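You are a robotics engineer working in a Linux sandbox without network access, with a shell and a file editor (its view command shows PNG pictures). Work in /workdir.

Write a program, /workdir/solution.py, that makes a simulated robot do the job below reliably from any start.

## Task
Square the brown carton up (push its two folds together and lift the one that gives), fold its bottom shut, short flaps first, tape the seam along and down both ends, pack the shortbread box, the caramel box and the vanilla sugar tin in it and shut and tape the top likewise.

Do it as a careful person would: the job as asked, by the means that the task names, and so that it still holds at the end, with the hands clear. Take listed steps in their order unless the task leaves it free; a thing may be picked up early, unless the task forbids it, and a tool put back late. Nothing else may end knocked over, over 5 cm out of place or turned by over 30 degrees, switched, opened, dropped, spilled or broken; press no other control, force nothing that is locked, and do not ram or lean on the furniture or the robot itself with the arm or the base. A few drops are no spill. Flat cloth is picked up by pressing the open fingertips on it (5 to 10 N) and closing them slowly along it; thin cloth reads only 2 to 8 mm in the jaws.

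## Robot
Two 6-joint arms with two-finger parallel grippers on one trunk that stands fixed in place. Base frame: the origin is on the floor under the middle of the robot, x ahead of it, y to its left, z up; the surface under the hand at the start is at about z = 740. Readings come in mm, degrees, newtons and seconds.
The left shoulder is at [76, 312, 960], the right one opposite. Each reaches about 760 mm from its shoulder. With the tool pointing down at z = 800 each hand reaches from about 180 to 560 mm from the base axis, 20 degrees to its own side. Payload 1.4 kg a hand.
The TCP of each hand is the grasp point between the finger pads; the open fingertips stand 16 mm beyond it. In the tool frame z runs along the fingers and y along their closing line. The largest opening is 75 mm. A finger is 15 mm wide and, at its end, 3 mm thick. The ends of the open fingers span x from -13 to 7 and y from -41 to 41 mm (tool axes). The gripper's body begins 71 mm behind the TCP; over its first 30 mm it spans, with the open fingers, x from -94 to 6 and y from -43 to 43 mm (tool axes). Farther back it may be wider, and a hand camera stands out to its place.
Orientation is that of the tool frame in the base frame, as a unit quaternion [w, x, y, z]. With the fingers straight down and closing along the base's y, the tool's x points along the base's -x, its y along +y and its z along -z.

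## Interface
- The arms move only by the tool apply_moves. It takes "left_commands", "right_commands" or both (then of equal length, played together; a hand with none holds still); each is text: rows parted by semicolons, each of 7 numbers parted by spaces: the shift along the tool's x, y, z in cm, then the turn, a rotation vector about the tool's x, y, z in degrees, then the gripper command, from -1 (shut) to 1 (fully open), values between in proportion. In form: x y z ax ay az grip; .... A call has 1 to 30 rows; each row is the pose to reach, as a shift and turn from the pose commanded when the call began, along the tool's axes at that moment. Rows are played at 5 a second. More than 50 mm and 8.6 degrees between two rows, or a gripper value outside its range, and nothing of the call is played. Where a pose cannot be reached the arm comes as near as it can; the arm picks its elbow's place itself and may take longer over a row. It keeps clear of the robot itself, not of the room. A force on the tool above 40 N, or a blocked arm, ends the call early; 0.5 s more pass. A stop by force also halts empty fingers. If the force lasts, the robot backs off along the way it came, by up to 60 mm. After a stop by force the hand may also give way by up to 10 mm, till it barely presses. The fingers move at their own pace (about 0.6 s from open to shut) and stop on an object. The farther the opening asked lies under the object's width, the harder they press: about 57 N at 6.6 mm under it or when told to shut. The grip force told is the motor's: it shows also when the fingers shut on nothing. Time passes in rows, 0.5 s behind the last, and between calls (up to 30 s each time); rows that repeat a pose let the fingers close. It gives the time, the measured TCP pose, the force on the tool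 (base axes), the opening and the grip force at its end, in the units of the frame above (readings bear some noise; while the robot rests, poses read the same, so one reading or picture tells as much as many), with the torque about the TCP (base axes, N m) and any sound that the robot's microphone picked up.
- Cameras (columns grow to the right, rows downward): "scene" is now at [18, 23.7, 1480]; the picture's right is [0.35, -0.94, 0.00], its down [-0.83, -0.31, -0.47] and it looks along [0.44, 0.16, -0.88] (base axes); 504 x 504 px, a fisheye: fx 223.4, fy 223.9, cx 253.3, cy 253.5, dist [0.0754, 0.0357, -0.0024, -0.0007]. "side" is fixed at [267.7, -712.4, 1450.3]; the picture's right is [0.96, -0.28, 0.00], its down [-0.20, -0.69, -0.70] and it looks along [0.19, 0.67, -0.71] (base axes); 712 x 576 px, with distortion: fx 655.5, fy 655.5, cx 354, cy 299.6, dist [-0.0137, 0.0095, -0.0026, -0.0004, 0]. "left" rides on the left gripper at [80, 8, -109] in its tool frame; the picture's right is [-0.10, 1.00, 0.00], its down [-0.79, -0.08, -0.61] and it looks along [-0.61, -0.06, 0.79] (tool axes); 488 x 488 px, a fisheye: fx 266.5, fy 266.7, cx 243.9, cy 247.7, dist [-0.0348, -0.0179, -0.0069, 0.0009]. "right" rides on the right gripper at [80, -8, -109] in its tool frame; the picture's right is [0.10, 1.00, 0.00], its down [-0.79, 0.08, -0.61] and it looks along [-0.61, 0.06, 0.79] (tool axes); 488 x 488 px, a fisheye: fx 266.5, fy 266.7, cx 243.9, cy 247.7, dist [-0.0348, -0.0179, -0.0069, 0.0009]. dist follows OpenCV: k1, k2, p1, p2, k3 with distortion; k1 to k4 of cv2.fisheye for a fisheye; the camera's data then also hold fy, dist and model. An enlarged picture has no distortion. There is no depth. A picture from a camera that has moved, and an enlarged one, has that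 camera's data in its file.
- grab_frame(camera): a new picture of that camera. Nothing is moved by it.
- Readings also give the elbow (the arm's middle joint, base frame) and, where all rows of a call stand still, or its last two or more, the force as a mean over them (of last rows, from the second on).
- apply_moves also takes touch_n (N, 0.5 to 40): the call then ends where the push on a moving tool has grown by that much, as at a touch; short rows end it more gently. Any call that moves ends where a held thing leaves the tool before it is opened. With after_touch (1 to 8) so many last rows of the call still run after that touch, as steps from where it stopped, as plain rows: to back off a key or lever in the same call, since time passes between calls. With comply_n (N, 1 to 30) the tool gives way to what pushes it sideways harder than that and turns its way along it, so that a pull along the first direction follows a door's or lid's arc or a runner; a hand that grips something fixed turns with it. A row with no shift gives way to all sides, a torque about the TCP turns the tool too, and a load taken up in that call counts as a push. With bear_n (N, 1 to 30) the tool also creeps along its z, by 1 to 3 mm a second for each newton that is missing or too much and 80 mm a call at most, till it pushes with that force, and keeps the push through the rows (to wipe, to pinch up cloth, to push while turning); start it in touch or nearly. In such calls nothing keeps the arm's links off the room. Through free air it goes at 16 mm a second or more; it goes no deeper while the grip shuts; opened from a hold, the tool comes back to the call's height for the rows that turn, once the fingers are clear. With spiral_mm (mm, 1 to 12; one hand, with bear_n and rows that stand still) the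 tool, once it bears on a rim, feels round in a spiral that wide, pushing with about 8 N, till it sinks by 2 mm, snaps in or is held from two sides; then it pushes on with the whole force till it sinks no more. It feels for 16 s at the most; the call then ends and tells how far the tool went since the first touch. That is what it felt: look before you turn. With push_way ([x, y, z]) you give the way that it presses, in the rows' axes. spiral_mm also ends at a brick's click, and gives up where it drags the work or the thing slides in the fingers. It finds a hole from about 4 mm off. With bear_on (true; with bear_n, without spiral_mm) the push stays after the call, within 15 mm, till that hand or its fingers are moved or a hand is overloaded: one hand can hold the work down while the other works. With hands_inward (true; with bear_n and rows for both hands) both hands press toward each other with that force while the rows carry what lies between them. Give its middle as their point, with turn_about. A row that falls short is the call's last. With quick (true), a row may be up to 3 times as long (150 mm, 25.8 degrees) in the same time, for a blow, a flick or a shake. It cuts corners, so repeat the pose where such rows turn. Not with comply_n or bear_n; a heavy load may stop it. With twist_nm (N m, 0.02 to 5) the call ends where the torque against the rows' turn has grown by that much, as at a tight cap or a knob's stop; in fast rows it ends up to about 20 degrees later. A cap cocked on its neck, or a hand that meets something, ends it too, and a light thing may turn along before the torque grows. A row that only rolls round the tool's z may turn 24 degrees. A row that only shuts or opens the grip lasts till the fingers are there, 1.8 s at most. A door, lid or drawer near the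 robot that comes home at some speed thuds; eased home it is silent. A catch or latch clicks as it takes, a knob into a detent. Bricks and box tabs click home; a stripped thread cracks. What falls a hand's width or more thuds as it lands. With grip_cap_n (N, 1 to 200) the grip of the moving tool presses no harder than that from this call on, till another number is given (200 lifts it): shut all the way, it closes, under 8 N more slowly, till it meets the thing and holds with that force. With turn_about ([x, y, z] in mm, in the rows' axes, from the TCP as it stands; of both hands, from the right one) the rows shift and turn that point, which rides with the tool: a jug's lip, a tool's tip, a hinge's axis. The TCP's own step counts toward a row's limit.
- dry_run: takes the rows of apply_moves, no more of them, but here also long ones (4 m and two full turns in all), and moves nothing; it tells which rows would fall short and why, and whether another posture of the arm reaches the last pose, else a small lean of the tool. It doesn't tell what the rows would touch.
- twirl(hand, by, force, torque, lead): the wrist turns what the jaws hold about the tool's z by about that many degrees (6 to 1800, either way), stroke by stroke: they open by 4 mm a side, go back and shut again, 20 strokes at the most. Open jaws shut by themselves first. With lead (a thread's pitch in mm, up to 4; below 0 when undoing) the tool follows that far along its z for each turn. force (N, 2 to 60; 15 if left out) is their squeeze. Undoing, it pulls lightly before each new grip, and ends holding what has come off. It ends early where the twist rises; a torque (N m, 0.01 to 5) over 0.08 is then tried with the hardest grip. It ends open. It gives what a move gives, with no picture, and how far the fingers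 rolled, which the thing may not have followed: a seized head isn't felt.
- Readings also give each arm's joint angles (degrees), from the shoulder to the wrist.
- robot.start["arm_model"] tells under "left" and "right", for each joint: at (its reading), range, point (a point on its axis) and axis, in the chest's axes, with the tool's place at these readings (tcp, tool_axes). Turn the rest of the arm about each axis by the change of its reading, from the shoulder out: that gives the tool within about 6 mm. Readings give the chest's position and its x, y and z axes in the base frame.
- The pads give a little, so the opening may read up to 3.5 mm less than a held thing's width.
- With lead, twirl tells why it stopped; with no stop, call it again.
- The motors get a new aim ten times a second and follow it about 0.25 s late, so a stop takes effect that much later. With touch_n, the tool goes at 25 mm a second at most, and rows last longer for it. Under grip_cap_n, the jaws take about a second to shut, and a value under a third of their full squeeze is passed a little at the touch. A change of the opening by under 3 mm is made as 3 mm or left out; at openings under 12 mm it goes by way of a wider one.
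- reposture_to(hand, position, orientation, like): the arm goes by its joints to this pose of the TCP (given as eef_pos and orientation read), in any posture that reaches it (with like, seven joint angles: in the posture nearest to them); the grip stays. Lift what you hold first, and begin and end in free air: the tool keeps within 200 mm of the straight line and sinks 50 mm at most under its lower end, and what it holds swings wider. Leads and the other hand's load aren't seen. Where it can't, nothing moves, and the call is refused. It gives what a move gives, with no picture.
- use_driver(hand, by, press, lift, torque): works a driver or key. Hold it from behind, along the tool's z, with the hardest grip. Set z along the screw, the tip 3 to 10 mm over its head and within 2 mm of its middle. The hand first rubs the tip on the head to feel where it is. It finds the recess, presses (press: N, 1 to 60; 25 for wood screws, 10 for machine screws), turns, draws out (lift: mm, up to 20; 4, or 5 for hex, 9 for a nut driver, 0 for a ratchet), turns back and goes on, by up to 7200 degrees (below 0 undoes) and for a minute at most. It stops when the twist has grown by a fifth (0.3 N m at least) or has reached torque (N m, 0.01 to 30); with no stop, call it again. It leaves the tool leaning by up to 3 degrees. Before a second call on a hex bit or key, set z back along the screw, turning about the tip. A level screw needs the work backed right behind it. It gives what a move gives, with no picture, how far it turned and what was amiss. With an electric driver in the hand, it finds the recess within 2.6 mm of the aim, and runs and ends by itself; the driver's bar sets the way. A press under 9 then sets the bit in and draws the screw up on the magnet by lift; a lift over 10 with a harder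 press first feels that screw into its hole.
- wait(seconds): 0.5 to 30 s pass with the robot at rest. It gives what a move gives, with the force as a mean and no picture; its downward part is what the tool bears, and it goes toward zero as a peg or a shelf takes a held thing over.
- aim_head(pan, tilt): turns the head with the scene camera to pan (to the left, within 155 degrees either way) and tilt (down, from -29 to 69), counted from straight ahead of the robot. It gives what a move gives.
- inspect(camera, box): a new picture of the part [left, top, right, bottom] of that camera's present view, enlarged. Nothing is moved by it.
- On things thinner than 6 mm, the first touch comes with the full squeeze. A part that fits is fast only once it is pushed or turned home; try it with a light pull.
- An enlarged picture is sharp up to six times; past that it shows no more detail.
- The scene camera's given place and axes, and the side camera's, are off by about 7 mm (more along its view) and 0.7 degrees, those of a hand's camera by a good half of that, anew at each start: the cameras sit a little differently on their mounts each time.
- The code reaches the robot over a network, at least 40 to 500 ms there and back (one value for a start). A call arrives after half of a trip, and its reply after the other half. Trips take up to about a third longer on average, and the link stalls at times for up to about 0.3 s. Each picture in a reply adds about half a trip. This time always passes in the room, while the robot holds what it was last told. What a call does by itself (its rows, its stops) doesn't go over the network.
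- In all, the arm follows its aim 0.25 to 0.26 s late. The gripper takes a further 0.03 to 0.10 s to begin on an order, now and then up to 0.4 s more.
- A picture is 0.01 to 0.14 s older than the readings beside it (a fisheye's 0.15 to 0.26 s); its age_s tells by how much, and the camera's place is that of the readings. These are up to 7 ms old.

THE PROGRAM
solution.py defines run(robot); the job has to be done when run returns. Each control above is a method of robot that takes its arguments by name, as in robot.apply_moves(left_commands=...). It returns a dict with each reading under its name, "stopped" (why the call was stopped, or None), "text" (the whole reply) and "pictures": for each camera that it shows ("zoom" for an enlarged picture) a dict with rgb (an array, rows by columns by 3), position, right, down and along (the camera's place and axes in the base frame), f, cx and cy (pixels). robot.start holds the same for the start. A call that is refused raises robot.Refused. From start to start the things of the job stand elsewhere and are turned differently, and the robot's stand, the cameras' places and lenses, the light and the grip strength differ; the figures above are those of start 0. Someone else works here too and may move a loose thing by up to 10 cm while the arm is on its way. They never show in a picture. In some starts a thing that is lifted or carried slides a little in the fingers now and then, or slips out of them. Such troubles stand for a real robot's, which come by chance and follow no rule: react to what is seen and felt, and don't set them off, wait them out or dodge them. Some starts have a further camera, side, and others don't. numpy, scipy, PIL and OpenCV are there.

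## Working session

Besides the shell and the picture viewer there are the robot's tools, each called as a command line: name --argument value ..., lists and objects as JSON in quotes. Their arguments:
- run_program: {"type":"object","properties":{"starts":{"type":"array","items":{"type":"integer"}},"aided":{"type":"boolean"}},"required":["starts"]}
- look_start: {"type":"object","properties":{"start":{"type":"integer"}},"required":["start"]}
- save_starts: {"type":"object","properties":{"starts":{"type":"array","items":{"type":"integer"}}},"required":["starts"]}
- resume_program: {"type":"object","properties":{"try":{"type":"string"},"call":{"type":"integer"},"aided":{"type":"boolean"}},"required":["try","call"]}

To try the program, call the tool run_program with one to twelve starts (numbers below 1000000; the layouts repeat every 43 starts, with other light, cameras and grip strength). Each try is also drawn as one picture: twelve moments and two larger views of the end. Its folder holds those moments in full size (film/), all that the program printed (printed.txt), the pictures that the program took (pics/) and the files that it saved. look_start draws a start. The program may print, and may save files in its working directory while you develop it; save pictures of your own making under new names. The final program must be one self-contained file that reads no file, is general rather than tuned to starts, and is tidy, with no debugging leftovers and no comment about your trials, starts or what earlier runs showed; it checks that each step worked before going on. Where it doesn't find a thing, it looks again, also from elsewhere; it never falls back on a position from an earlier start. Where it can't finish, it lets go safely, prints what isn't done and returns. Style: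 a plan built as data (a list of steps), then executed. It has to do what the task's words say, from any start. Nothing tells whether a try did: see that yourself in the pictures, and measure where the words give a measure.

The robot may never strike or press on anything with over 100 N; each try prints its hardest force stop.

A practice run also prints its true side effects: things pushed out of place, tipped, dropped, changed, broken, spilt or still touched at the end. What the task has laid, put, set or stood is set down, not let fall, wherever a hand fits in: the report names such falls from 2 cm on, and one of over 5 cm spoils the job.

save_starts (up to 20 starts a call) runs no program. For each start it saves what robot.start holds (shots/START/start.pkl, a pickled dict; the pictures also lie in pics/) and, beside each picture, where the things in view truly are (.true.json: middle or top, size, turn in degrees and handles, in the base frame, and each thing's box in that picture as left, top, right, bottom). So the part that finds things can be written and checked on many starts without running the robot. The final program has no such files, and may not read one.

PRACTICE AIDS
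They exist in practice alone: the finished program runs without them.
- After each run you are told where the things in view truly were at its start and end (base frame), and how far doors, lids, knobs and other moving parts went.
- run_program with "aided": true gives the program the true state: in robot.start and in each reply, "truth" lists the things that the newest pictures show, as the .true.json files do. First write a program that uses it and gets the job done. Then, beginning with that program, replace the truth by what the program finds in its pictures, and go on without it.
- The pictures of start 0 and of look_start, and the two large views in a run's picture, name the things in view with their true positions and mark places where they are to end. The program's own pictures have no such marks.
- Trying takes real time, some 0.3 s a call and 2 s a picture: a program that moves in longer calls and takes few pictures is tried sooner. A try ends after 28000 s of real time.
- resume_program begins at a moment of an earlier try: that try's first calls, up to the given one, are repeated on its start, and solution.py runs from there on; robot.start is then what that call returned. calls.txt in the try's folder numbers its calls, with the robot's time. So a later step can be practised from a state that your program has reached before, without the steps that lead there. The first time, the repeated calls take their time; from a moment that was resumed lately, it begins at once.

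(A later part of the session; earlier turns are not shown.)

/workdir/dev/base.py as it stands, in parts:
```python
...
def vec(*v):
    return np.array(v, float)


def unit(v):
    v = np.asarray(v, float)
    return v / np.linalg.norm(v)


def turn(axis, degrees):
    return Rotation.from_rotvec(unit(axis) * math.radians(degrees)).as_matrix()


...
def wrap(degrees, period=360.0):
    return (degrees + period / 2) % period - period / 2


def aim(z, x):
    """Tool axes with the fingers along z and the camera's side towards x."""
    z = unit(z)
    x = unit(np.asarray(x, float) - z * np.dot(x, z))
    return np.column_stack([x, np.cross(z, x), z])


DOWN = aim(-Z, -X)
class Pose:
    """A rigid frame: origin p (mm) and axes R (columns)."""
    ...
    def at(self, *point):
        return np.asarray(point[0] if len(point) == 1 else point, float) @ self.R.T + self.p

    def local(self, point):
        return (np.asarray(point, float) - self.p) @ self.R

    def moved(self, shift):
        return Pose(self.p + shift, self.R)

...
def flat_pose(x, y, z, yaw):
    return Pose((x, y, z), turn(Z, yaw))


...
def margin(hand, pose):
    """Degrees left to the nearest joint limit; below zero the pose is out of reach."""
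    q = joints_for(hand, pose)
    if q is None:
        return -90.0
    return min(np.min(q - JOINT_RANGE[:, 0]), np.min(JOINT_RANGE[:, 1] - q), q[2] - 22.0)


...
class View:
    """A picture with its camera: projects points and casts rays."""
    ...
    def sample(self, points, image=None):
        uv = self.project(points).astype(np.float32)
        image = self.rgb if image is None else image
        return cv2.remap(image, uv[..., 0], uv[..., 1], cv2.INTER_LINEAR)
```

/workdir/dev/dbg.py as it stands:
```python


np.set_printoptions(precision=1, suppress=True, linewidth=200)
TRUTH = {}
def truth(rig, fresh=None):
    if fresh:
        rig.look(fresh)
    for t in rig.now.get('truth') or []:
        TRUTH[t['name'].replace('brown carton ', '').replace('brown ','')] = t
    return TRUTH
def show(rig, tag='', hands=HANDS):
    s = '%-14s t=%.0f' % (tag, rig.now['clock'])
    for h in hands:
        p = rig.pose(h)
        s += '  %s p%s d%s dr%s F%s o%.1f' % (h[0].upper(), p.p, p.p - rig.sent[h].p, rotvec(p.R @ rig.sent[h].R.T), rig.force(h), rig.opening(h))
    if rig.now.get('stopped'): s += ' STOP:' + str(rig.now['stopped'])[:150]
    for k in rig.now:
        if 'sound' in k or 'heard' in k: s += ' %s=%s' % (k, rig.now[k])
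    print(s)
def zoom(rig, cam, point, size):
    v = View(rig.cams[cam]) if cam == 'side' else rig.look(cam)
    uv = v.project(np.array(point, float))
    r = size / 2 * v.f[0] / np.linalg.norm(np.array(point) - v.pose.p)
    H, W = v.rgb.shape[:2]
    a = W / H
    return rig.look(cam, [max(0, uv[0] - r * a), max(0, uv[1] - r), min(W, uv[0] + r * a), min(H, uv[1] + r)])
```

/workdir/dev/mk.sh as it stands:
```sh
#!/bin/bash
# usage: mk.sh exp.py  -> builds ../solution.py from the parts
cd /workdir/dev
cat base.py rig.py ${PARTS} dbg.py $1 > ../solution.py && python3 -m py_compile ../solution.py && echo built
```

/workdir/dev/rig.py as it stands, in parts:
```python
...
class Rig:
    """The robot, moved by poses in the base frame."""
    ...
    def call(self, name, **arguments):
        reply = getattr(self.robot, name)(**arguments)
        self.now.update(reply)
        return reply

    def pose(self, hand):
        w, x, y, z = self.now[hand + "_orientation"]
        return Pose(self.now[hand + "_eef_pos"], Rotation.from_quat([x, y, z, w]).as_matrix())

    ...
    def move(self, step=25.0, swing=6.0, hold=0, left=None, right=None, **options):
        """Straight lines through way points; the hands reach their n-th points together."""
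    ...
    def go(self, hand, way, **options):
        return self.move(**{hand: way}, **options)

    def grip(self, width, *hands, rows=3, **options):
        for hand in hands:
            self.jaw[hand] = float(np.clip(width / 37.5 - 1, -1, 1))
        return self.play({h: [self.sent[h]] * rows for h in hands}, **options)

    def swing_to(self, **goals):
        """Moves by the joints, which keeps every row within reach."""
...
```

run_program --starts '[14]' --aided true

```text
start 14: the program ran to its end; ended at 22 s after 14 calls; force stops 0; side effects: none; picture: runs/005_start14/film.png
truly, at the start (base frame, mm): brown carton middle [395.0, -8.0, 742.0], turned -102.0 degrees; shortbread box middle [574.0, 362.0, 769.0], turned 119.0 degrees; brown carton inside top [352.0, 1.0, 818.0], turned -102.0 degrees; caramel box middle [483.0, 309.0, 766.0], turned 123.0 degrees; vanilla sugar tin middle [387.0, 264.0, 768.0], turned 127.0 degrees; brown carton back bottom flap middle [277.0, -137.0, 751.0], turned to 0.0 degrees (shut 90.0, open 0.0); brown carton front bottom flap middle [308.0, 10.0, 742.0], turned to 0.0 degrees (shut 90.0, open 0.0); brown carton left bottom flap middle [320.0, 44.0, 748.0], turned to 0.0 degrees (shut 90.0, open 0.0); brown carton back wall middle [364.0, -155.0, 751.0], turned to 178.0 degrees (shut 90.0, open 0.0); brown carton left wall middle [403.0, 26.0, 748.0], turned to 2.0 degrees (shut 90.0, open 0.0); brown carton back top flap middle [451.0, -173.0, 751.0], turned to 0.0 degrees (shut 90.0, open 0.0); sweets board middle [483.0, 309.0, 744.0], turned 123.0 degrees; brown carton front top flap middle [482.0, -27.0, 742.0], turned to 0.0 degrees (shut 90.0, open 0.0); brown carton left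 top flap middle [486.0, 8.0, 748.0], turned to 0.0 degrees (shut 90.0, open 0.0); red tape gun middle [395.0, -393.0, 778.0], turned 1.0 degrees; tape board middle [407.0, -396.0, 744.0], turned -94.0 degrees
truly, at the end (base frame, mm): brown carton middle [395.0, -8.0, 742.0], turned -102.0 degrees; shortbread box middle [574.0, 362.0, 769.0], turned 119.0 degrees; brown carton inside top [352.0, 1.0, 818.0], turned -102.0 degrees; caramel box middle [483.0, 309.0, 766.0], turned 123.0 degrees; vanilla sugar tin middle [387.0, 264.0, 768.0], turned 127.0 degrees; red tape gun middle [395.0, -393.0, 778.0], turned 1.0 degrees; tape board middle [407.0, -396.0, 744.0], turned -94.0 degrees; sweets board middle [483.0, 309.0, 744.0], turned 123.0 degrees; brown carton back top flap middle [451.0, -173.0, 751.0], turned to 0.0 degrees (shut 90.0, open 0.0); brown carton left bottom flap middle [320.0, 44.0, 748.0], turned to 0.0 degrees (shut 90.0, open 0.0); brown carton right wall middle [357.0, -190.0, 744.0], turned to 2.0 degrees (shut 90.0, open 0.0); brown carton front bottom flap middle [308.0, 10.0, 742.0], turned to 0.0 degrees (shut 90.0, open 0.0); brown carton back wall middle [364.0, -155.0, 751.0], turned to 178.0 degrees (shut 90.0, open 0.0); brown carton left wall middle [403.0, 26.0, 748.0], turned to 2.0 degrees (shut 90.0, open 0.0); brown carton right bottom flap middle [274.0, -172.0, 744.0], turned to -0.0 degrees (shut 90.0, open 0.0); brown carton left top flap middle [486.0, 8.0, 748.0], turned to 0.0 degrees (shut 90.0, open 0.0)
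truly, parts that move: brown carton back bottom flap turns from 90 (shut) to 0 (open) degrees: 0 at the start, 0 to 0 on the way, 0 at the end; brown carton front bottom flap turns from 90 (shut) to 0 (open) degrees: 0 at the start, 0 to 0 on the way, 0 at the end; brown carton left bottom flap turns from 90 (shut) to 0 (open) degrees: 0 at the start, 0 to 0 on the way, 0 at the end; brown carton back wall turns from 90 (shut) to 0 (open) degrees: 178 at the start, 178 to 178 on the way, 178 at the end; brown carton left wall turns from 90 (shut) to 0 (open) degrees: 2 at the start, 2 to 2 on the way, 2 at the end; brown carton back top flap turns from 90 (shut) to 0 (open) degrees: 0 at the start, 0 to 0 on the way, 0 at the end; brown carton front top flap turns from 90 (shut) to 0 (open) degrees: 0 at the start, 0 to 0 on the way, 0 at the end; brown carton left top flap turns from 90 (shut) to 0 (open) degrees: 0 at the start, 0 to 0 on the way, 0 at the end
a              t=3  R p[ 300.2 -331.8  980.1] d[ 0.2 -1.8  0.1] dr[-0.5  0.3  0.2] F[1.1 0.5 0.3] o75.1
24.1553899909716
b              t=6  R p[ 373.8 -392.1  909. ] d[-1.2  0.9  1. ] dr[-0.5  0.3  0.1] F[-3.1  0.2 -1. ] o75.1
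14.727238561443642 [ 11.4  25.7 102.4  47.5 122.  103.3]
24.269623140069655 [-6.1 39.8 76.5 63.7 90.  73.9]
c              t=12  R p[ 485.7 -304.4  869.8] d[ 0.7 -1.4  1.8] dr[-0.1 -0.2  0.3] F[ 3.  -1.   0.4] o75.1
19.211572836831806 [-17.8  46.7  64.5  68.8  90.  -87.8]
d              t=22  R p[ 485.2 -481.8  870.5] d[0.2 1.2 2.5] dr[-0.1 -0.1 -0.1] F[-4.3  0.3 -0.7] o75.1
```

```bash
cd /workdir/dev; ./sheet.py last : 3 640
```

```text
/workdir/runs/005_start14 9 (1920, 1920)
```

View /tmp/a.png

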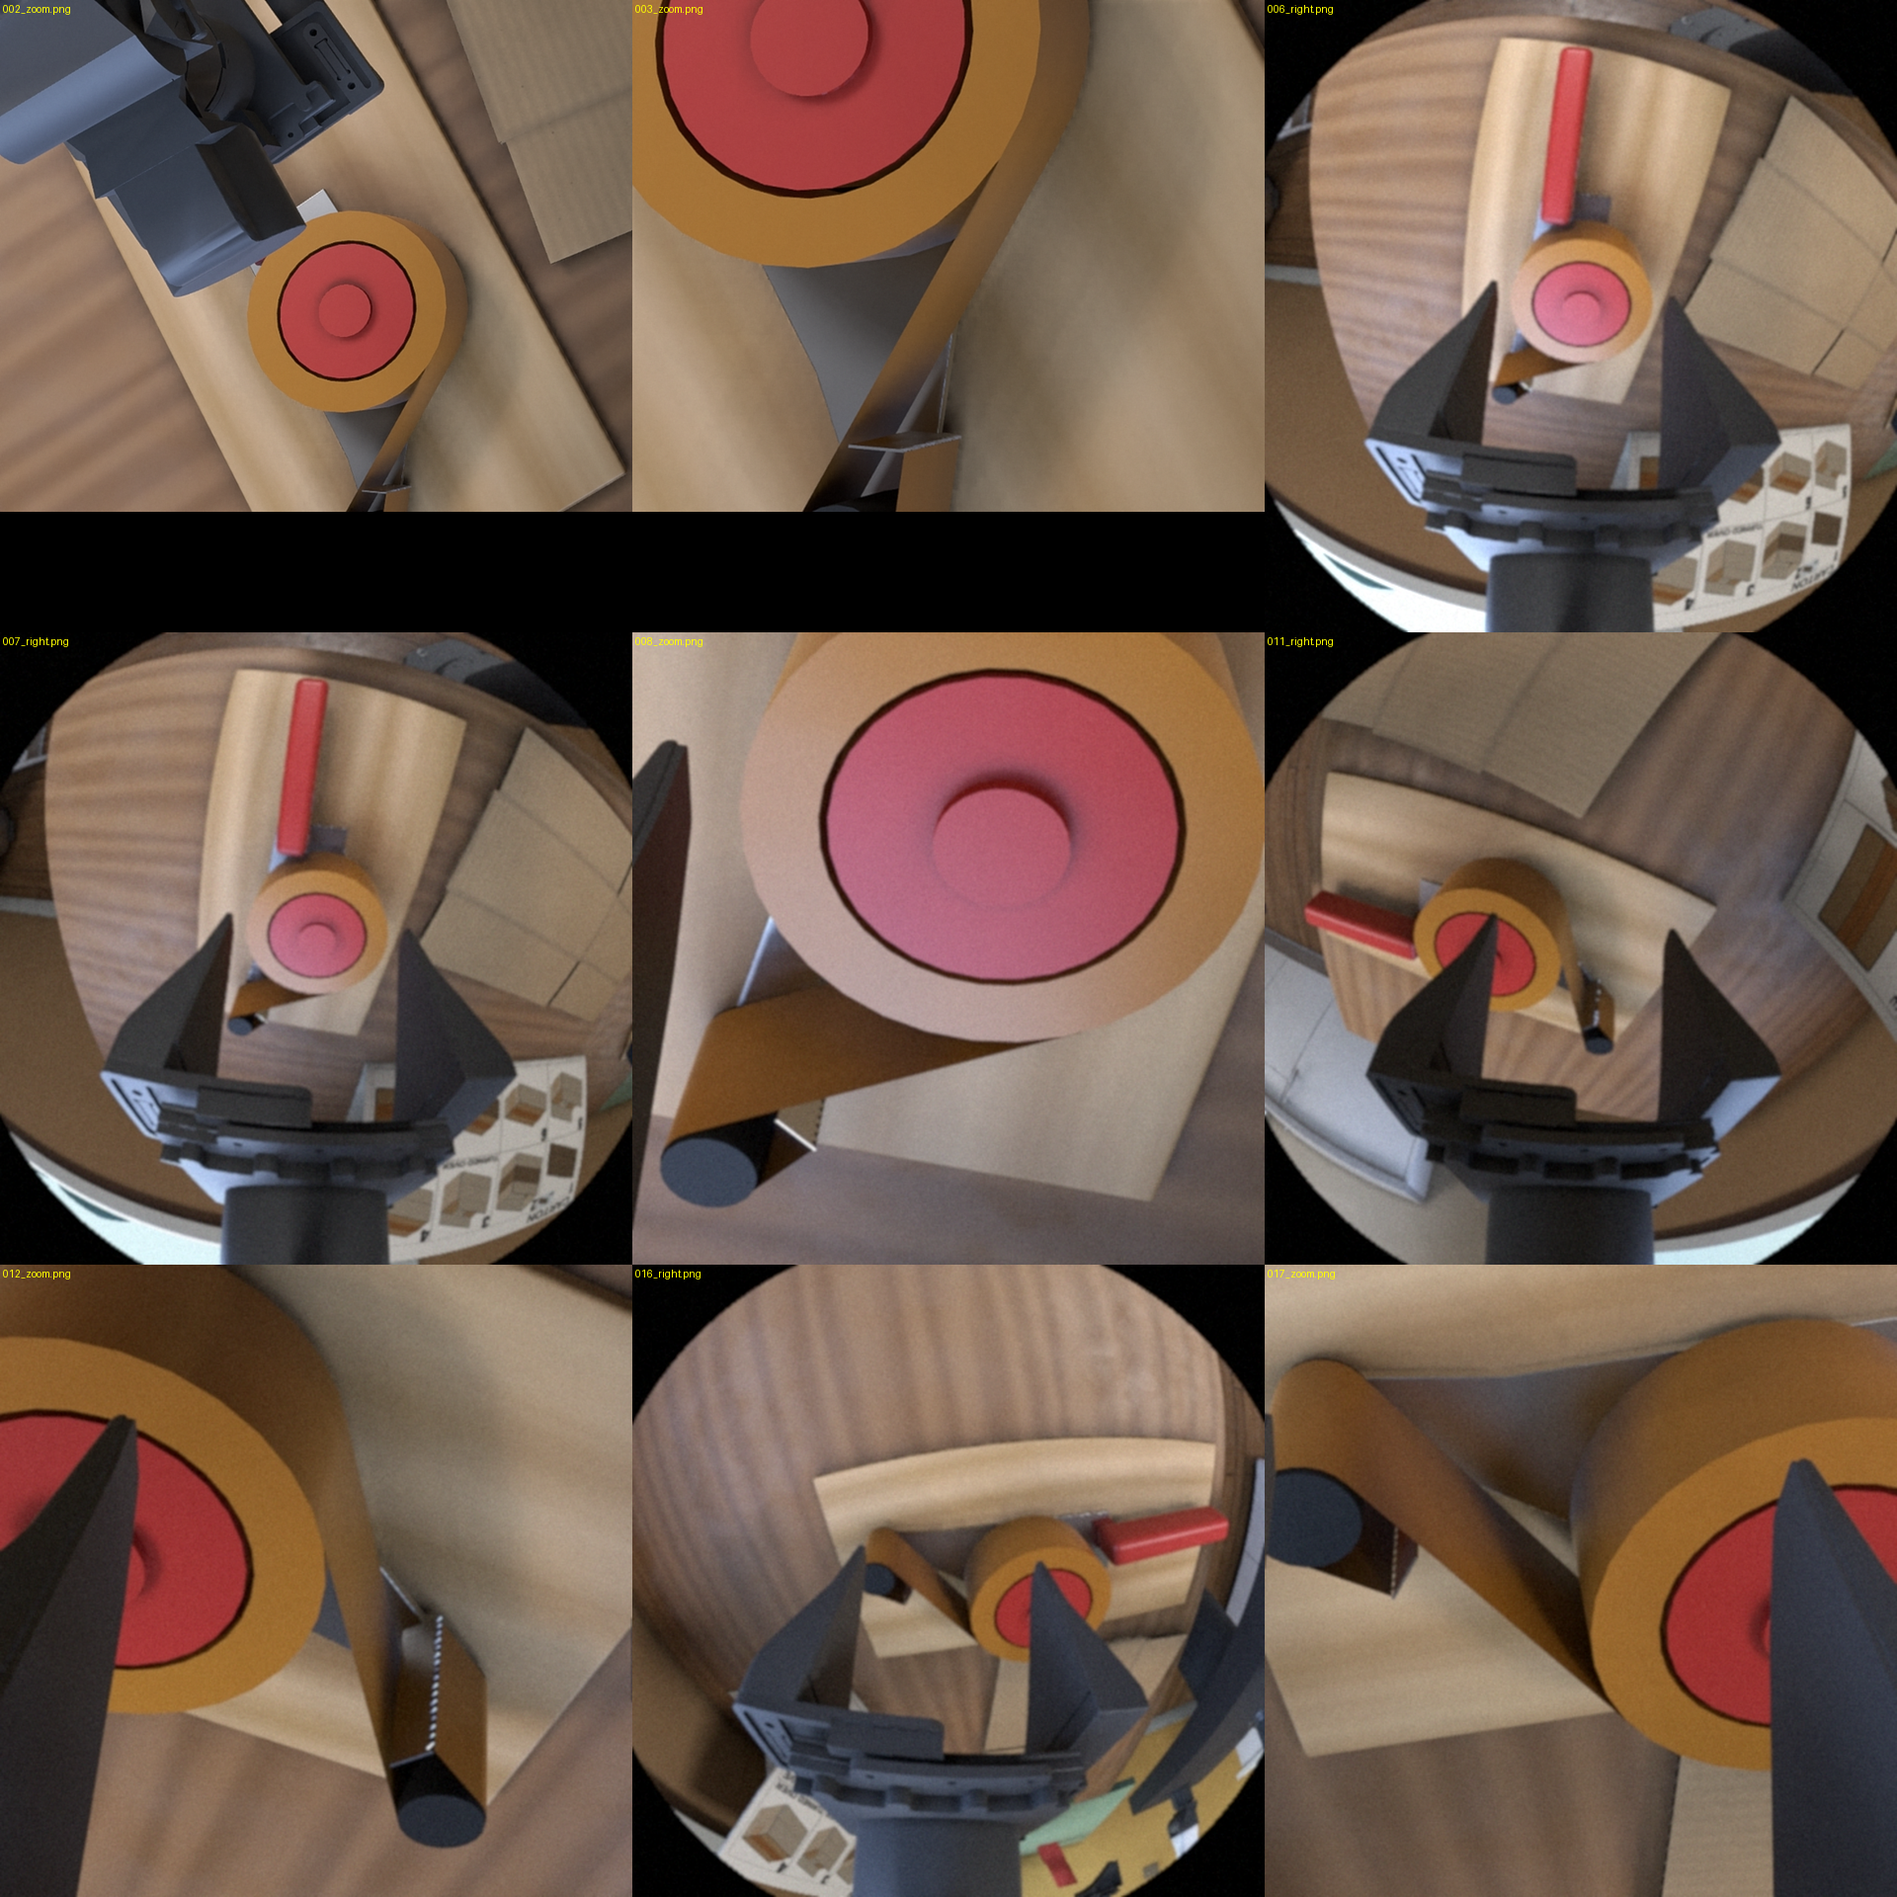

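```bash
cd /workdir/dev; cat > e.py <<'EOF'
def run(robot):
    rig = Rig(robot); rig.cams = robot.start['pictures']
    T = truth(rig)
    g = np.array(T['red tape gun']['centre'])
    side=View(rig.cams['side'])
    rig.swing_to(right=Pose((300,-60,950),DOWN), left=Pose((250,480,980),DOWN)); show(rig,'a')
    zoom(rig,'side',g,330)
    zoom(rig,'side',g+[120,-20,0],110)
    # gripper silhouettes
    p=vec(420,-60,930)
    d=unit(p+[0,0,60]-side.pose.p)
    z=unit(np.cross(np.cross(d,vec(0.3,0,-1)),d))
    for name,x in (('xz',np.cross(d,z)),('xz2',-np.cross(d,z)),('yz',-d),('yz2',d)):
        P=Pose(p,aim(z,x)); print(name,margin('right',P))
        if margin('right',P)>0:
            rig.swing_to(right=P); show(rig,name,['right'])
            zoom(rig,'side',P.at(-20,0,-80),260)
            if name[0]=='y':
                rig.grip(0,'right',rows=5); zoom(rig,'side',P.at(-20,0,-80),260); rig.grip(75,'right')
    rig.grip(0,'right')
    for xy in ((300,-250),(420,-300)):
        rig.swing_to(right=Pose((*xy,860),DOWN))
        rig.go('right',Pose((*xy,790),DOWN)); show(rig,'over',['right'])
        rig.go('right',Pose((*xy,735),DOWN),step=4,touch_n=4); show(rig,'touch',['right']); print(rig.now['text'][:400])
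        rig.go('right',rig.sent['right'],hold=3); show(rig,'rest',['right'])
        rig.go('right',rig.sent['right'].moved([0,0,30]),hold=2); show(rig,'up30',['right'])
        rig.go('right',rig.sent['right'].moved([0,0,30]),hold=2); show(rig,'up30',['right'])
EOF
./mk.sh e.py
```

```text
built
```

run_program --starts '[1]' --aided true

```text
start 1: the program ran to its end; ended at 62 s after 29 calls; force stops 0; side effects: none; picture: runs/006_start1/film.png
truly, at the start (base frame, mm): brown carton middle [507.0, -4.0, 742.0], turned -99.0 degrees; shortbread box middle [562.0, 291.0, 769.0], turned 90.0 degrees; brown carton inside top [463.0, 3.0, 818.0], turned -99.0 degrees; caramel box middle [457.0, 287.0, 766.0], turned 95.0 degrees; vanilla sugar tin middle [351.0, 294.0, 768.0], turned 99.0 degrees; brown carton back bottom flap middle [397.0, -139.0, 751.0], turned to 0.0 degrees (shut 90.0, open 0.0); brown carton front bottom flap middle [419.0, 9.0, 742.0], turned to 0.0 degrees (shut 90.0, open 0.0); brown carton left bottom flap middle [428.0, 43.0, 748.0], turned to 0.0 degrees (shut 90.0, open 0.0); brown carton back wall middle [485.0, -152.0, 751.0], turned to 178.0 degrees (shut 90.0, open 0.0); brown carton left wall middle [512.0, 31.0, 748.0], turned to 2.0 degrees (shut 90.0, open 0.0); brown carton back top flap middle [573.0, -165.0, 751.0], turned to 0.0 degrees (shut 90.0, open 0.0); brown carton front top flap middle [595.0, -17.0, 742.0], turned to 0.0 degrees (shut 90.0, open 0.0); brown carton left top flap middle [596.0, 18.0, 748.0], turned to 0.0 degrees (shut 90.0, open 0.0); sweets board middle [457.0, 287.0, 744.0], turned 95.0 degrees; red tape gun middle [448.0, -440.0, 778.0], turned 8.0 degrees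; tape board middle [459.0, -441.0, 744.0], turned -87.0 degrees
truly, at the end (base frame, mm): brown carton middle [507.0, -4.0, 742.0], turned -99.0 degrees; shortbread box middle [562.0, 291.0, 769.0], turned 90.0 degrees; brown carton inside top [463.0, 3.0, 818.0], turned -99.0 degrees; caramel box middle [457.0, 287.0, 766.0], turned 95.0 degrees; vanilla sugar tin middle [351.0, 294.0, 768.0], turned 99.0 degrees; brown carton right bottom flap middle [396.0, -174.0, 744.0], turned to -0.0 degrees (shut 90.0, open 0.0); brown carton right wall middle [480.0, -187.0, 744.0], turned to 2.0 degrees (shut 90.0, open 0.0); red tape gun middle [448.0, -440.0, 778.0], turned 8.0 degrees; tape board middle [459.0, -441.0, 744.0], turned -87.0 degrees; brown carton back wall middle [485.0, -152.0, 751.0], turned to 178.0 degrees (shut 90.0, open 0.0); brown carton back bottom flap middle [397.0, -139.0, 751.0], turned to 0.0 degrees (shut 90.0, open 0.0); brown carton back top flap middle [573.0, -165.0, 751.0], turned to 0.0 degrees (shut 90.0, open 0.0); brown carton front bottom flap middle [419.0, 9.0, 742.0], turned to 0.0 degrees (shut 90.0, open 0.0); brown carton front top flap middle [595.0, -17.0, 742.0], turned to 0.0 degrees (shut 90.0, open 0.0); brown carton left bottom flap middle [428.0, 43.0, 748.0], turned to 0.0 degrees (shut 90.0, open 0.0); brown carton left wall middle [512.0, 31.0, 748.0], turned to 2.0 degrees (shut 90.0, open 0.0)
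truly, parts that move: brown carton back bottom flap turns from 90 (shut) to 0 (open) degrees: 0 at the start, 0 to 0 on the way, 0 at the end; brown carton front bottom flap turns from 90 (shut) to 0 (open) degrees: 0 at the start, 0 to 0 on the way, 0 at the end; brown carton left bottom flap turns from 90 (shut) to 0 (open) degrees: 0 at the start, 0 to 0 on the way, 0 at the end; brown carton back wall turns from 90 (shut) to 0 (open) degrees: 178 at the start, 178 to 178 on the way, 178 at the end; brown carton left wall turns from 90 (shut) to 0 (open) degrees: 2 at the start, 2 to 2 on the way, 2 at the end; brown carton back top flap turns from 90 (shut) to 0 (open) degrees: 0 at the start, 0 to 0 on the way, 0 at the end; brown carton front top flap turns from 90 (shut) to 0 (open) degrees: 0 at the start, 0 to 0 on the way, 0 at the end; brown carton left top flap turns from 90 (shut) to 0 (open) degrees: 0 at the start, 0 to 0 on the way, 0 at the end
17732089
xz2            t=6  R p[420.3 -59.  932.2] d[0.3 1.  2.2] dr[-0.3 -0.4 -0.2] F[1.  0.7 0. ] o75.0
yz 31.726235891254532
yz             t=11  R p[420.1 -59.6 928. ] d[ 0.1  0.4 -2. ] dr[-0.3 -0.1  0.2] F[ 0.8  1.7 -0.9] o75.0
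yz2 36.82171161198049
yz2            t=27  R p[419.8 -61.5 927.3] d[-0.2 -1.5 -2.7] dr[ 0.   0.6 -0.5] F[ 3.1 -0.2 -0.5] o74.7
over           t=41  R p[ 301.8 -248.5  793.2] d[1.8 1.5 3.2] dr[ 0.3 -0.3  0.1] F[0.7 0.  1.1] o0.0
touch          t=44  R p[ 301.5 -248.3  755.1] d[0. 0. 0.] dr[0. 0. 0.] F[ 0.6 -0.8  1.7] o0.0 STOP:stopped in row 12 (right hand): the force on the tool changed by as much as was asked; the commanded pose now lies on the row's line, as far along as 
clock: 44.5
left_eef_pos: [250.3, 479.5, 981.6]
left_orientation: [0.001, -0.001, 1.0, 0.002]
left_contact_force: [0.4, -0.6, -0.2]
left_wrist_torque: [0.03, -0.01, 0.01]
left_opening: 75.0
left_gripper_force: 0.0
left_joint angles: [-37.3, 4.7, 0.0, 99.3, 75.7, 90.2, -37.3]
left_elbow: [93.0, 324.8, 1223.0]
right_eef_pos: [301.5, -248.3, 755.1]
right_orientation: [0.001, 0.0, 1.0, 0.004]
right_co
rest           t=46  R p[ 300.7 -249.1  754.9] d[-0.8 -0.8 -0.2] dr[ 0.   0.1 -0.1] F[0.6 0.3 0.9] o0.0
up30           t=48  R p[ 299.1 -250.1  781. ] d[-2.4 -1.8 -4.1] dr[-0.5  0.5  0. ] F[-0.3  1.2 -0.4] o0.0
up30           t=49  R p[ 298.2 -249.8  812.3] d[-3.3 -1.5 -2.8] dr[-0.5  0.5  0. ] F[ 0.3 -0.8 -0.5] o0.0
over           t=54  R p[ 420.7 -299.5  792.4] d[0.7 0.5 2.4] dr[-0.2 -0.2  0. ] F[0.1 0.3 0.8] o0.0
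touch          t=57  R p[ 418.8 -300.6  755.5] d[0. 0. 0.] dr[0. 0. 0.] F[ 0.9  0.7 -0.5] o0.0 STOP:stopped in row 12 (right hand): the force on the tool changed by as much as was asked; the commanded pose now lies on the row's line, as far along as 
clock: 57.0
left_eef_pos: [250.1, 479.6, 981.6]
left_orientation: [0.001, -0.001, 1.0, 0.002]
left_contact_force: [-0.1, -0.9, -0.2]
left_wrist_torque: [0.03, -0.01, -0.01]
left_opening: 75.0
left_gripper_force: 0.0
left_joint angles: [-37.4, 4.7, 0.0, 99.3, 75.7, 90.2, -37.3]
left_elbow: [93.0, 324.8, 1223.0]
right_eef_pos: [418.8, -300.6, 755.5]
right_orientation: [0.001, 0.0, 1.0, -0.001]
right
rest           t=59  R p[ 418.1 -300.5  755.1] d[-0.7  0.1 -0.4] dr[-0.1  0.2 -0. ] F[0.  0.5 0.1] o0.0
up30           t=60  R p[ 416.4 -300.6  780.8] d[-2.4  0.  -4.7] dr[-0.1  0.8  0.1] F[-0.2  0.4 -0.3] o0.0
up30           t=62  R p[ 418.2 -300.3  811.9] d[-0.6  0.3 -3.6] dr[-0.1  0.8  0.1] F[0.1 0.6 0.3] o0.0
```

```bash
cd /workdir/dev; ./sheet.py last : 3 600
```

```text
/workdir/runs/006_start1 7 (1800, 1458)
```

View /tmp/a.png

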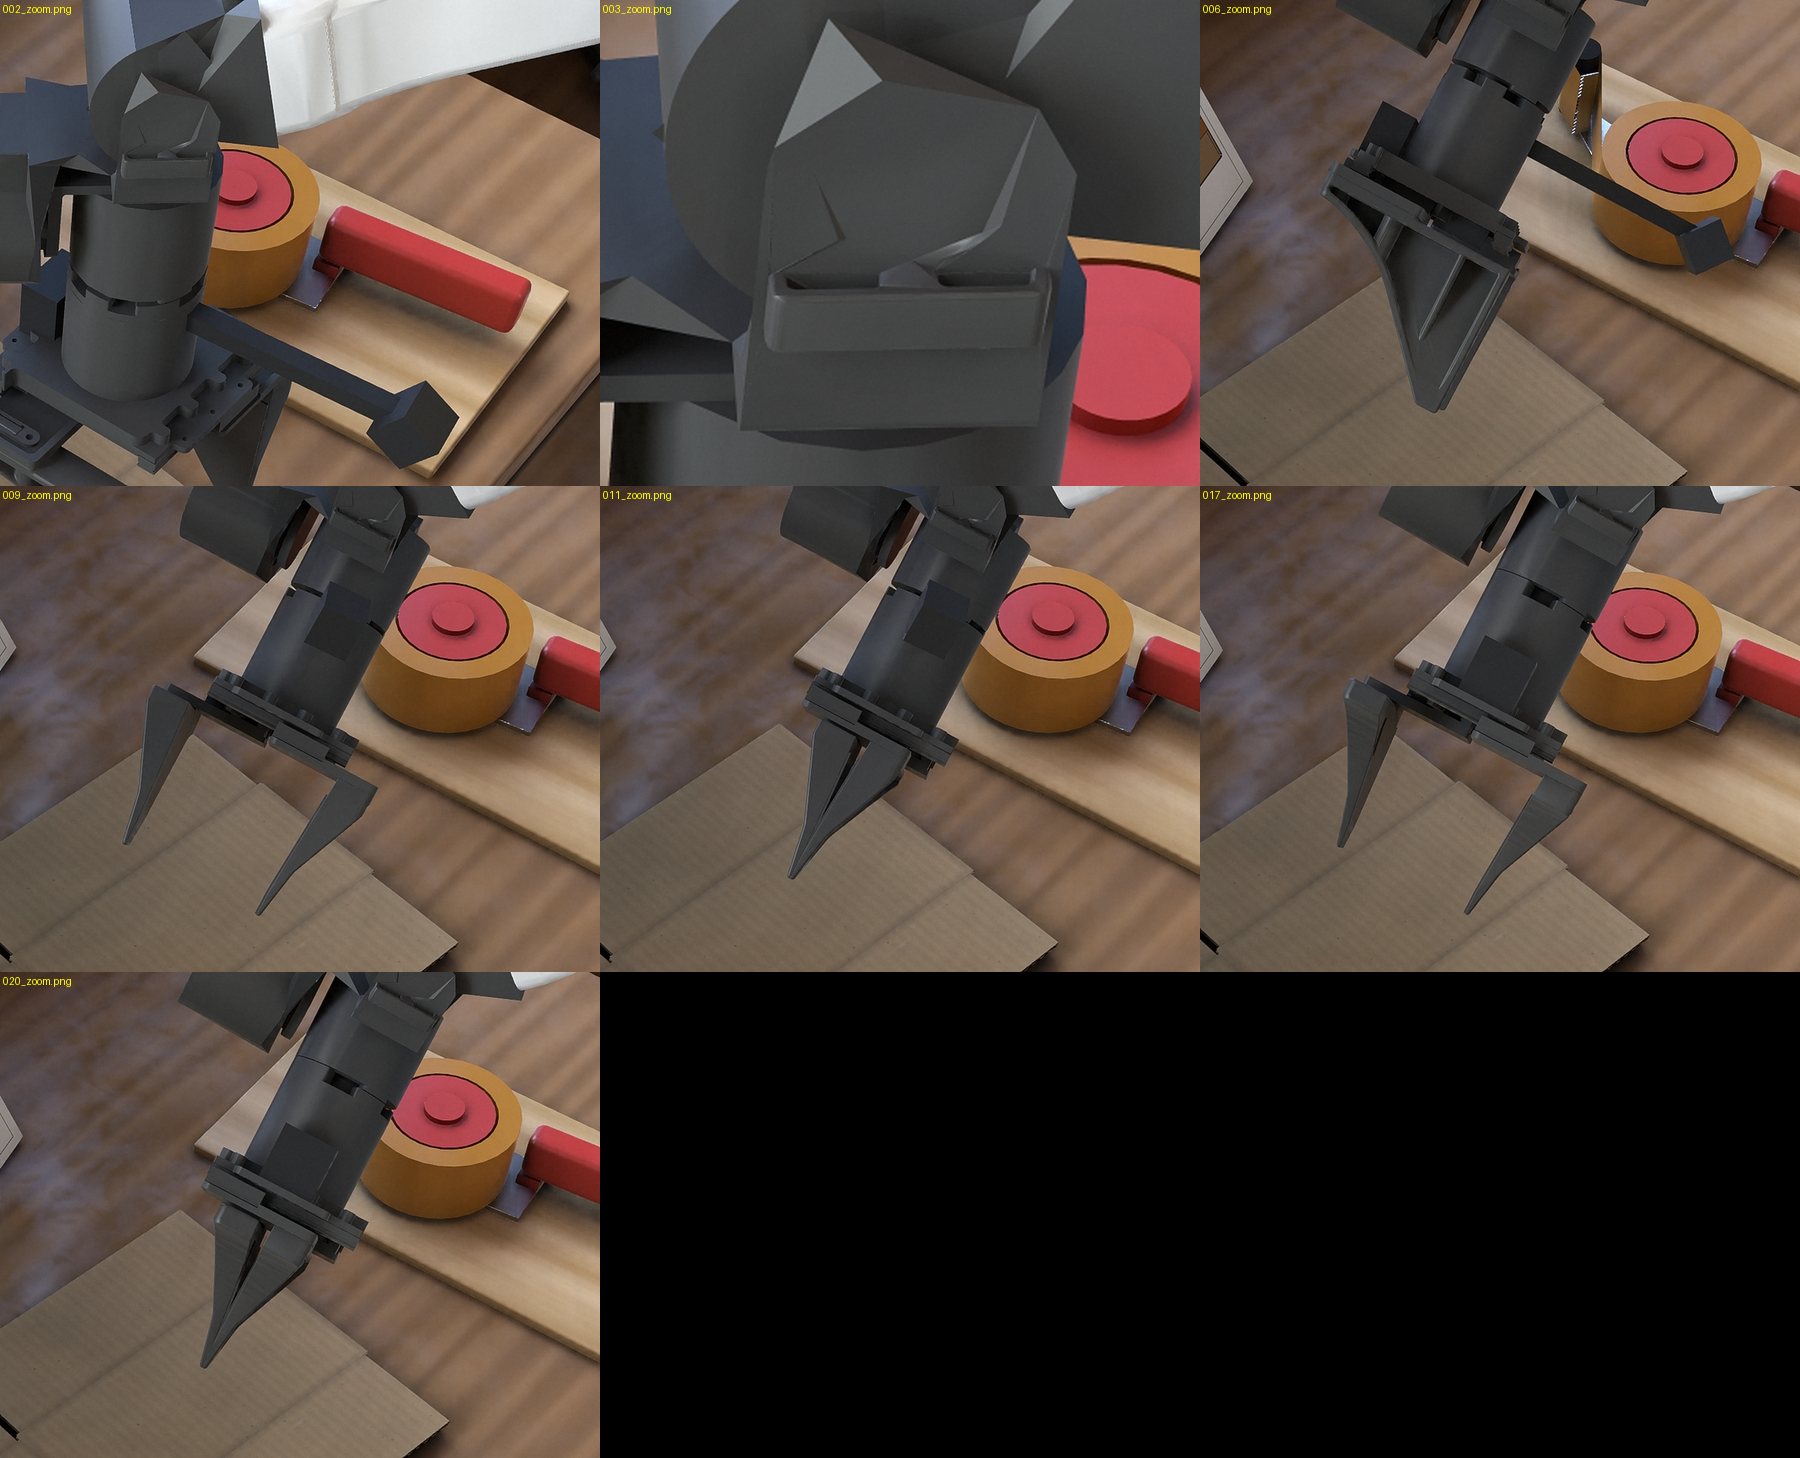

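```bash
cd /workdir/dev; grep -h STOP /workdir/runs/006_start1/printed.txt | head -1 | cut -c1-50; cat > off.py <<'EOF'
import json,glob,os,sys
from base import *
from PIL import Image, ImageDraw
np.set_printoptions(precision=1,suppress=True,linewidth=200)
def rundir(n): return glob.glob('/workdir/runs/%03d_*'%n)[0]
def load(path):
    d=json.load(open(path[:-4]+'.json')); d['rgb']=np.array(Image.open(path).convert('RGB')); return View(d)
def pic(n,k,cam='*'): return load(glob.glob(rundir(n)+'/pics/%03d_%s.png'%(k,cam))[0])
def rect(v,frame,xs,ys,scale=2,grid=20):
    """rectify on frame's xy plane; image right=+x, down=+y"""
    gx,gy=np.meshgrid(np.arange(xs[0],xs[1],1/scale),np.arange(ys[0],ys[1],1/scale))
    im=Image.fromarray(v.sample(frame.at(np.stack([gx,gy,0*gx],-1))))
    d=ImageDraw.Draw(im,'RGBA')
    if grid:
        for x in range(int(math.ceil(xs[0]/grid))*grid,int(xs[1]),grid):
            d.line([((x-xs[0])*scale,0),((x-xs[0])*scale,im.height)],fill=(0,255,255,160 if x==0 else 60)); d.text(((x-xs[0])*scale+2,0),str(x),fill=(255,255,0))
        for y in range(int(math.ceil(ys[0]/grid))*grid,int(ys[1]),grid):
            d.line([(0,(y-ys[0])*scale),(im.width,(y-ys[0])*scale)],fill=(0,255,255,160 if y==0 else 60)); d.text((0,(y-ys[0])*scale+1),str(y),fill=(255,255,0))
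    return im
def sheet(ims,cols=3,out='/tmp/a.png'):
    ims=[Image.fromarray(i) if isinstance(i,np.ndarray) else i for i in ims]
    w=max(i.width for i in ims); h=max(i.height for i in ims)
    W=Image.new('RGB',(w*min(cols,len(ims)),h*((len(ims)+cols-1)//cols)))
    for k,i in enumerate(ims): W.paste(i,(w*(k%cols),h*(k//cols)))
    W.save(out)
EOF
cat > t2.py <<'EOF'
from off import *
side=pic(6,0,'side')
p=vec(420,-60,930); d=unit(p+[0,0,60]-side.pose.p); z=unit(np.cross(np.cross(d,vec(0.3,0,-1)),d))
ims=[]
R=aim(z,-np.cross(d,z)); ims.append(rect(pic(6,6),Pose(p+[0,1,2],R[:,[0,2,1]]),(-130,120),(-230,40)))
R=aim(z,-d); ims.append(rect(pic(6,9),Pose(p-[0,0,2],R[:,[1,2,0]]),(-130,120),(-230,40)))
ims.append(rect(pic(6,11),Pose(p-[0,0,2],R[:,[1,2,0]]),(-130,120),(-230,40)))
sheet(ims)
ims=[]
for k,zz in((2,807),(2,750),(3,803)):
    ims.append(rect(pic(5,k),Pose((395,-393,zz),turn(Z,1)@np.diag([1,-1,-1])),(-60,180),(-90,90),3,10))
ims.append(rect(pic(6,6),Pose((448,-440,803),turn(Z,8)@np.diag([1,-1,-1])),(-60,180),(-90,90),3,10))
sheet(ims,2,'/tmp/b.png')
EOF
python3 t2.py
```

```text
touch          t=44  R p[ 301.5 -248.3  755.1] d[0
```

View /tmp/a.png

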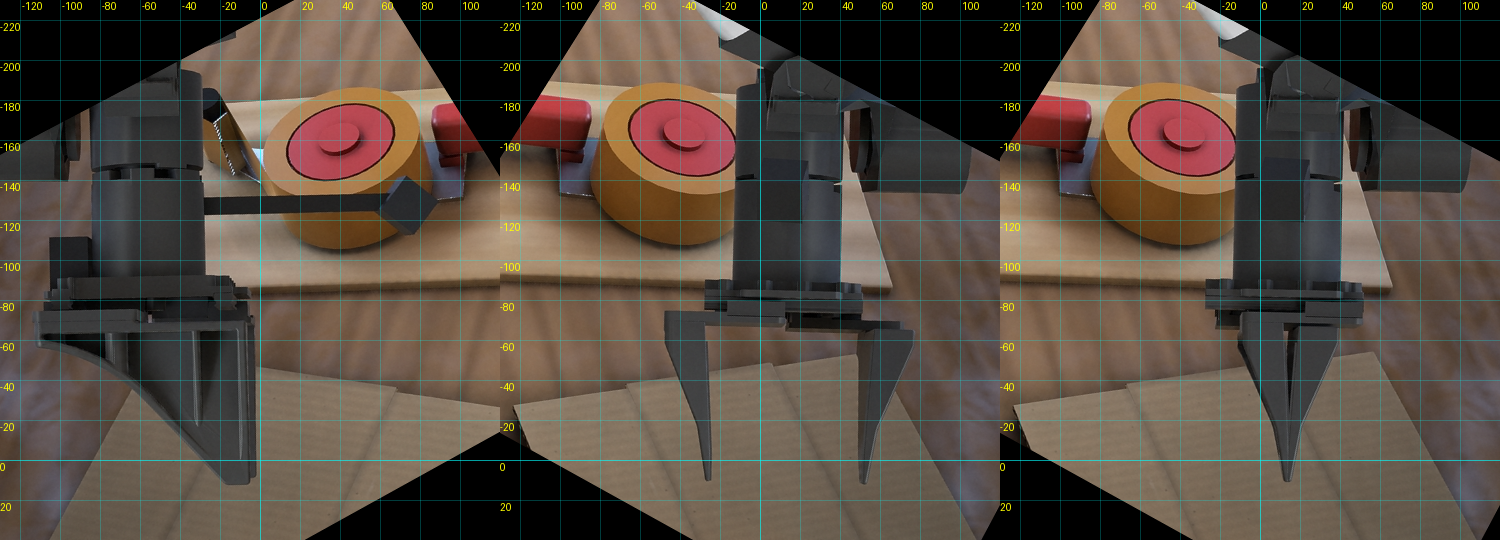

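View /tmp/b.png

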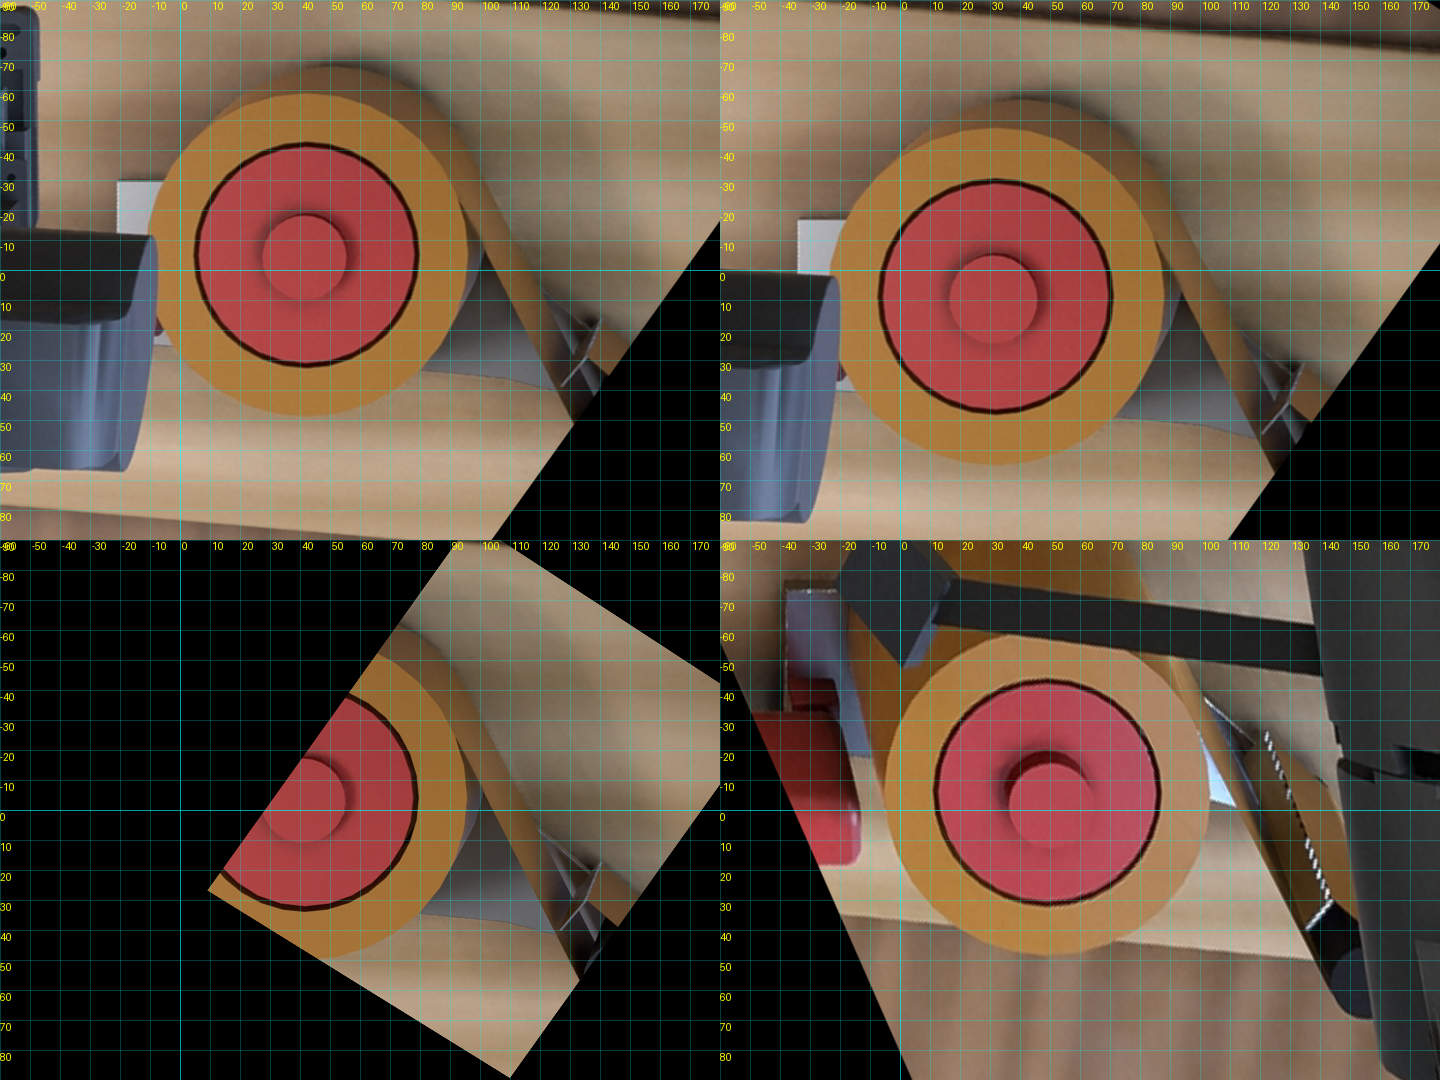

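```bash
cd /workdir/dev; cat >> dbg.py <<'EOF'
def state(rig, tag='', cam=None):
    TRUTH.clear()
    T = truth(rig, cam)
    s = '  <%s> ' % tag
    if 'carton' in T: s += 'c%s yaw%.0f tilt%s | ' % (T['carton']['centre'], T['carton']['yaw'], T['carton']['tilt'])
    for k in sorted(T, key=lambda k: k.split()[::-1]):
        if 'now' in T[k]:
            s += '%s=%.0f ' % (''.join(w[0] for w in k.split()[:2]), T[k]['now'])
    print(s)
def carton_truth(T):
    """front wall's middle; x along the tube, y to the left"""
    c = T['carton']
    return flat_pose(c['centre'][0], c['centre'][1], 740, wrap(c['yaw'] + 90, 180))
EOF
cat > e.py <<'EOF'
def run(robot):
    rig = Rig(robot); rig.cams = robot.start['pictures']
    T = truth(rig)
    C = carton_truth(T)
    def tip(y, z, lean, x=0):
        R = C.R @ turn(X, lean) @ DOWN
        return Pose(C.at(x, y, z) - 16 * R[:, 2], R)
    rig.call('aim_head', pan=-10, tilt=58)
    rig.grip(0,'left','right',rows=1)
    L, Rr = -25, 20
    print(margin('left',tip(128,30,L)),margin('right',tip(-278,30,Rr)))
    rig.swing_to(left=tip(128,130,L), right=tip(-278,130,Rr))
    rig.move(left=tip(128,25,L), right=tip(-278,25,Rr)); show(rig,'over')
    zs={}
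    for h,y,l in (('left',128,L),('right',-278,Rr)):
        rig.go(h,tip(y,-15,l),step=4,touch_n=4); show(rig,'table',[h])
        zs[h]=C.local(rig.pose(h).at(0,0,16))[2]
    print(rig.now['stopped']); print(zs)
    zl,zr=zs['left']+1,zs['right']+1
    rig.move(left=tip(116,zl,L), right=tip(-266,zr,Rr),step=4); show(rig,'at'); state(rig,'at')
    rig.move(left=tip(111,zl,L), right=tip(-258,zr,Rr),step=3); show(rig,'push'); state(rig,'push')
    zoom(rig,'side',C.at(0,-70,50),480)
    for a in (8,15,30,45,60,75,90,100):
        r=146
        rig.go('right',tip(-110-r*math.cos(math.radians(a))-3,zr+r*math.sin(math.radians(a))*(1-0.002*a),Rr+0.3*a),step=5); show(rig,'arc%d'%a); state(rig,a)
        if a in(15,60,100): zoom(rig,'side',C.at(0,-70,50),480); state(rig,a)
    rig.go('right',rig.sent['right'].moved(C.R@vec(0,-120,0))); state(rig,'free')
    zoom(rig,'side',C.at(0,-70,50),480); state(rig,'free')
    rig.call('wait',seconds=10); state(rig,'10s','scene')
EOF
./mk.sh e.py
```

```text
built
```

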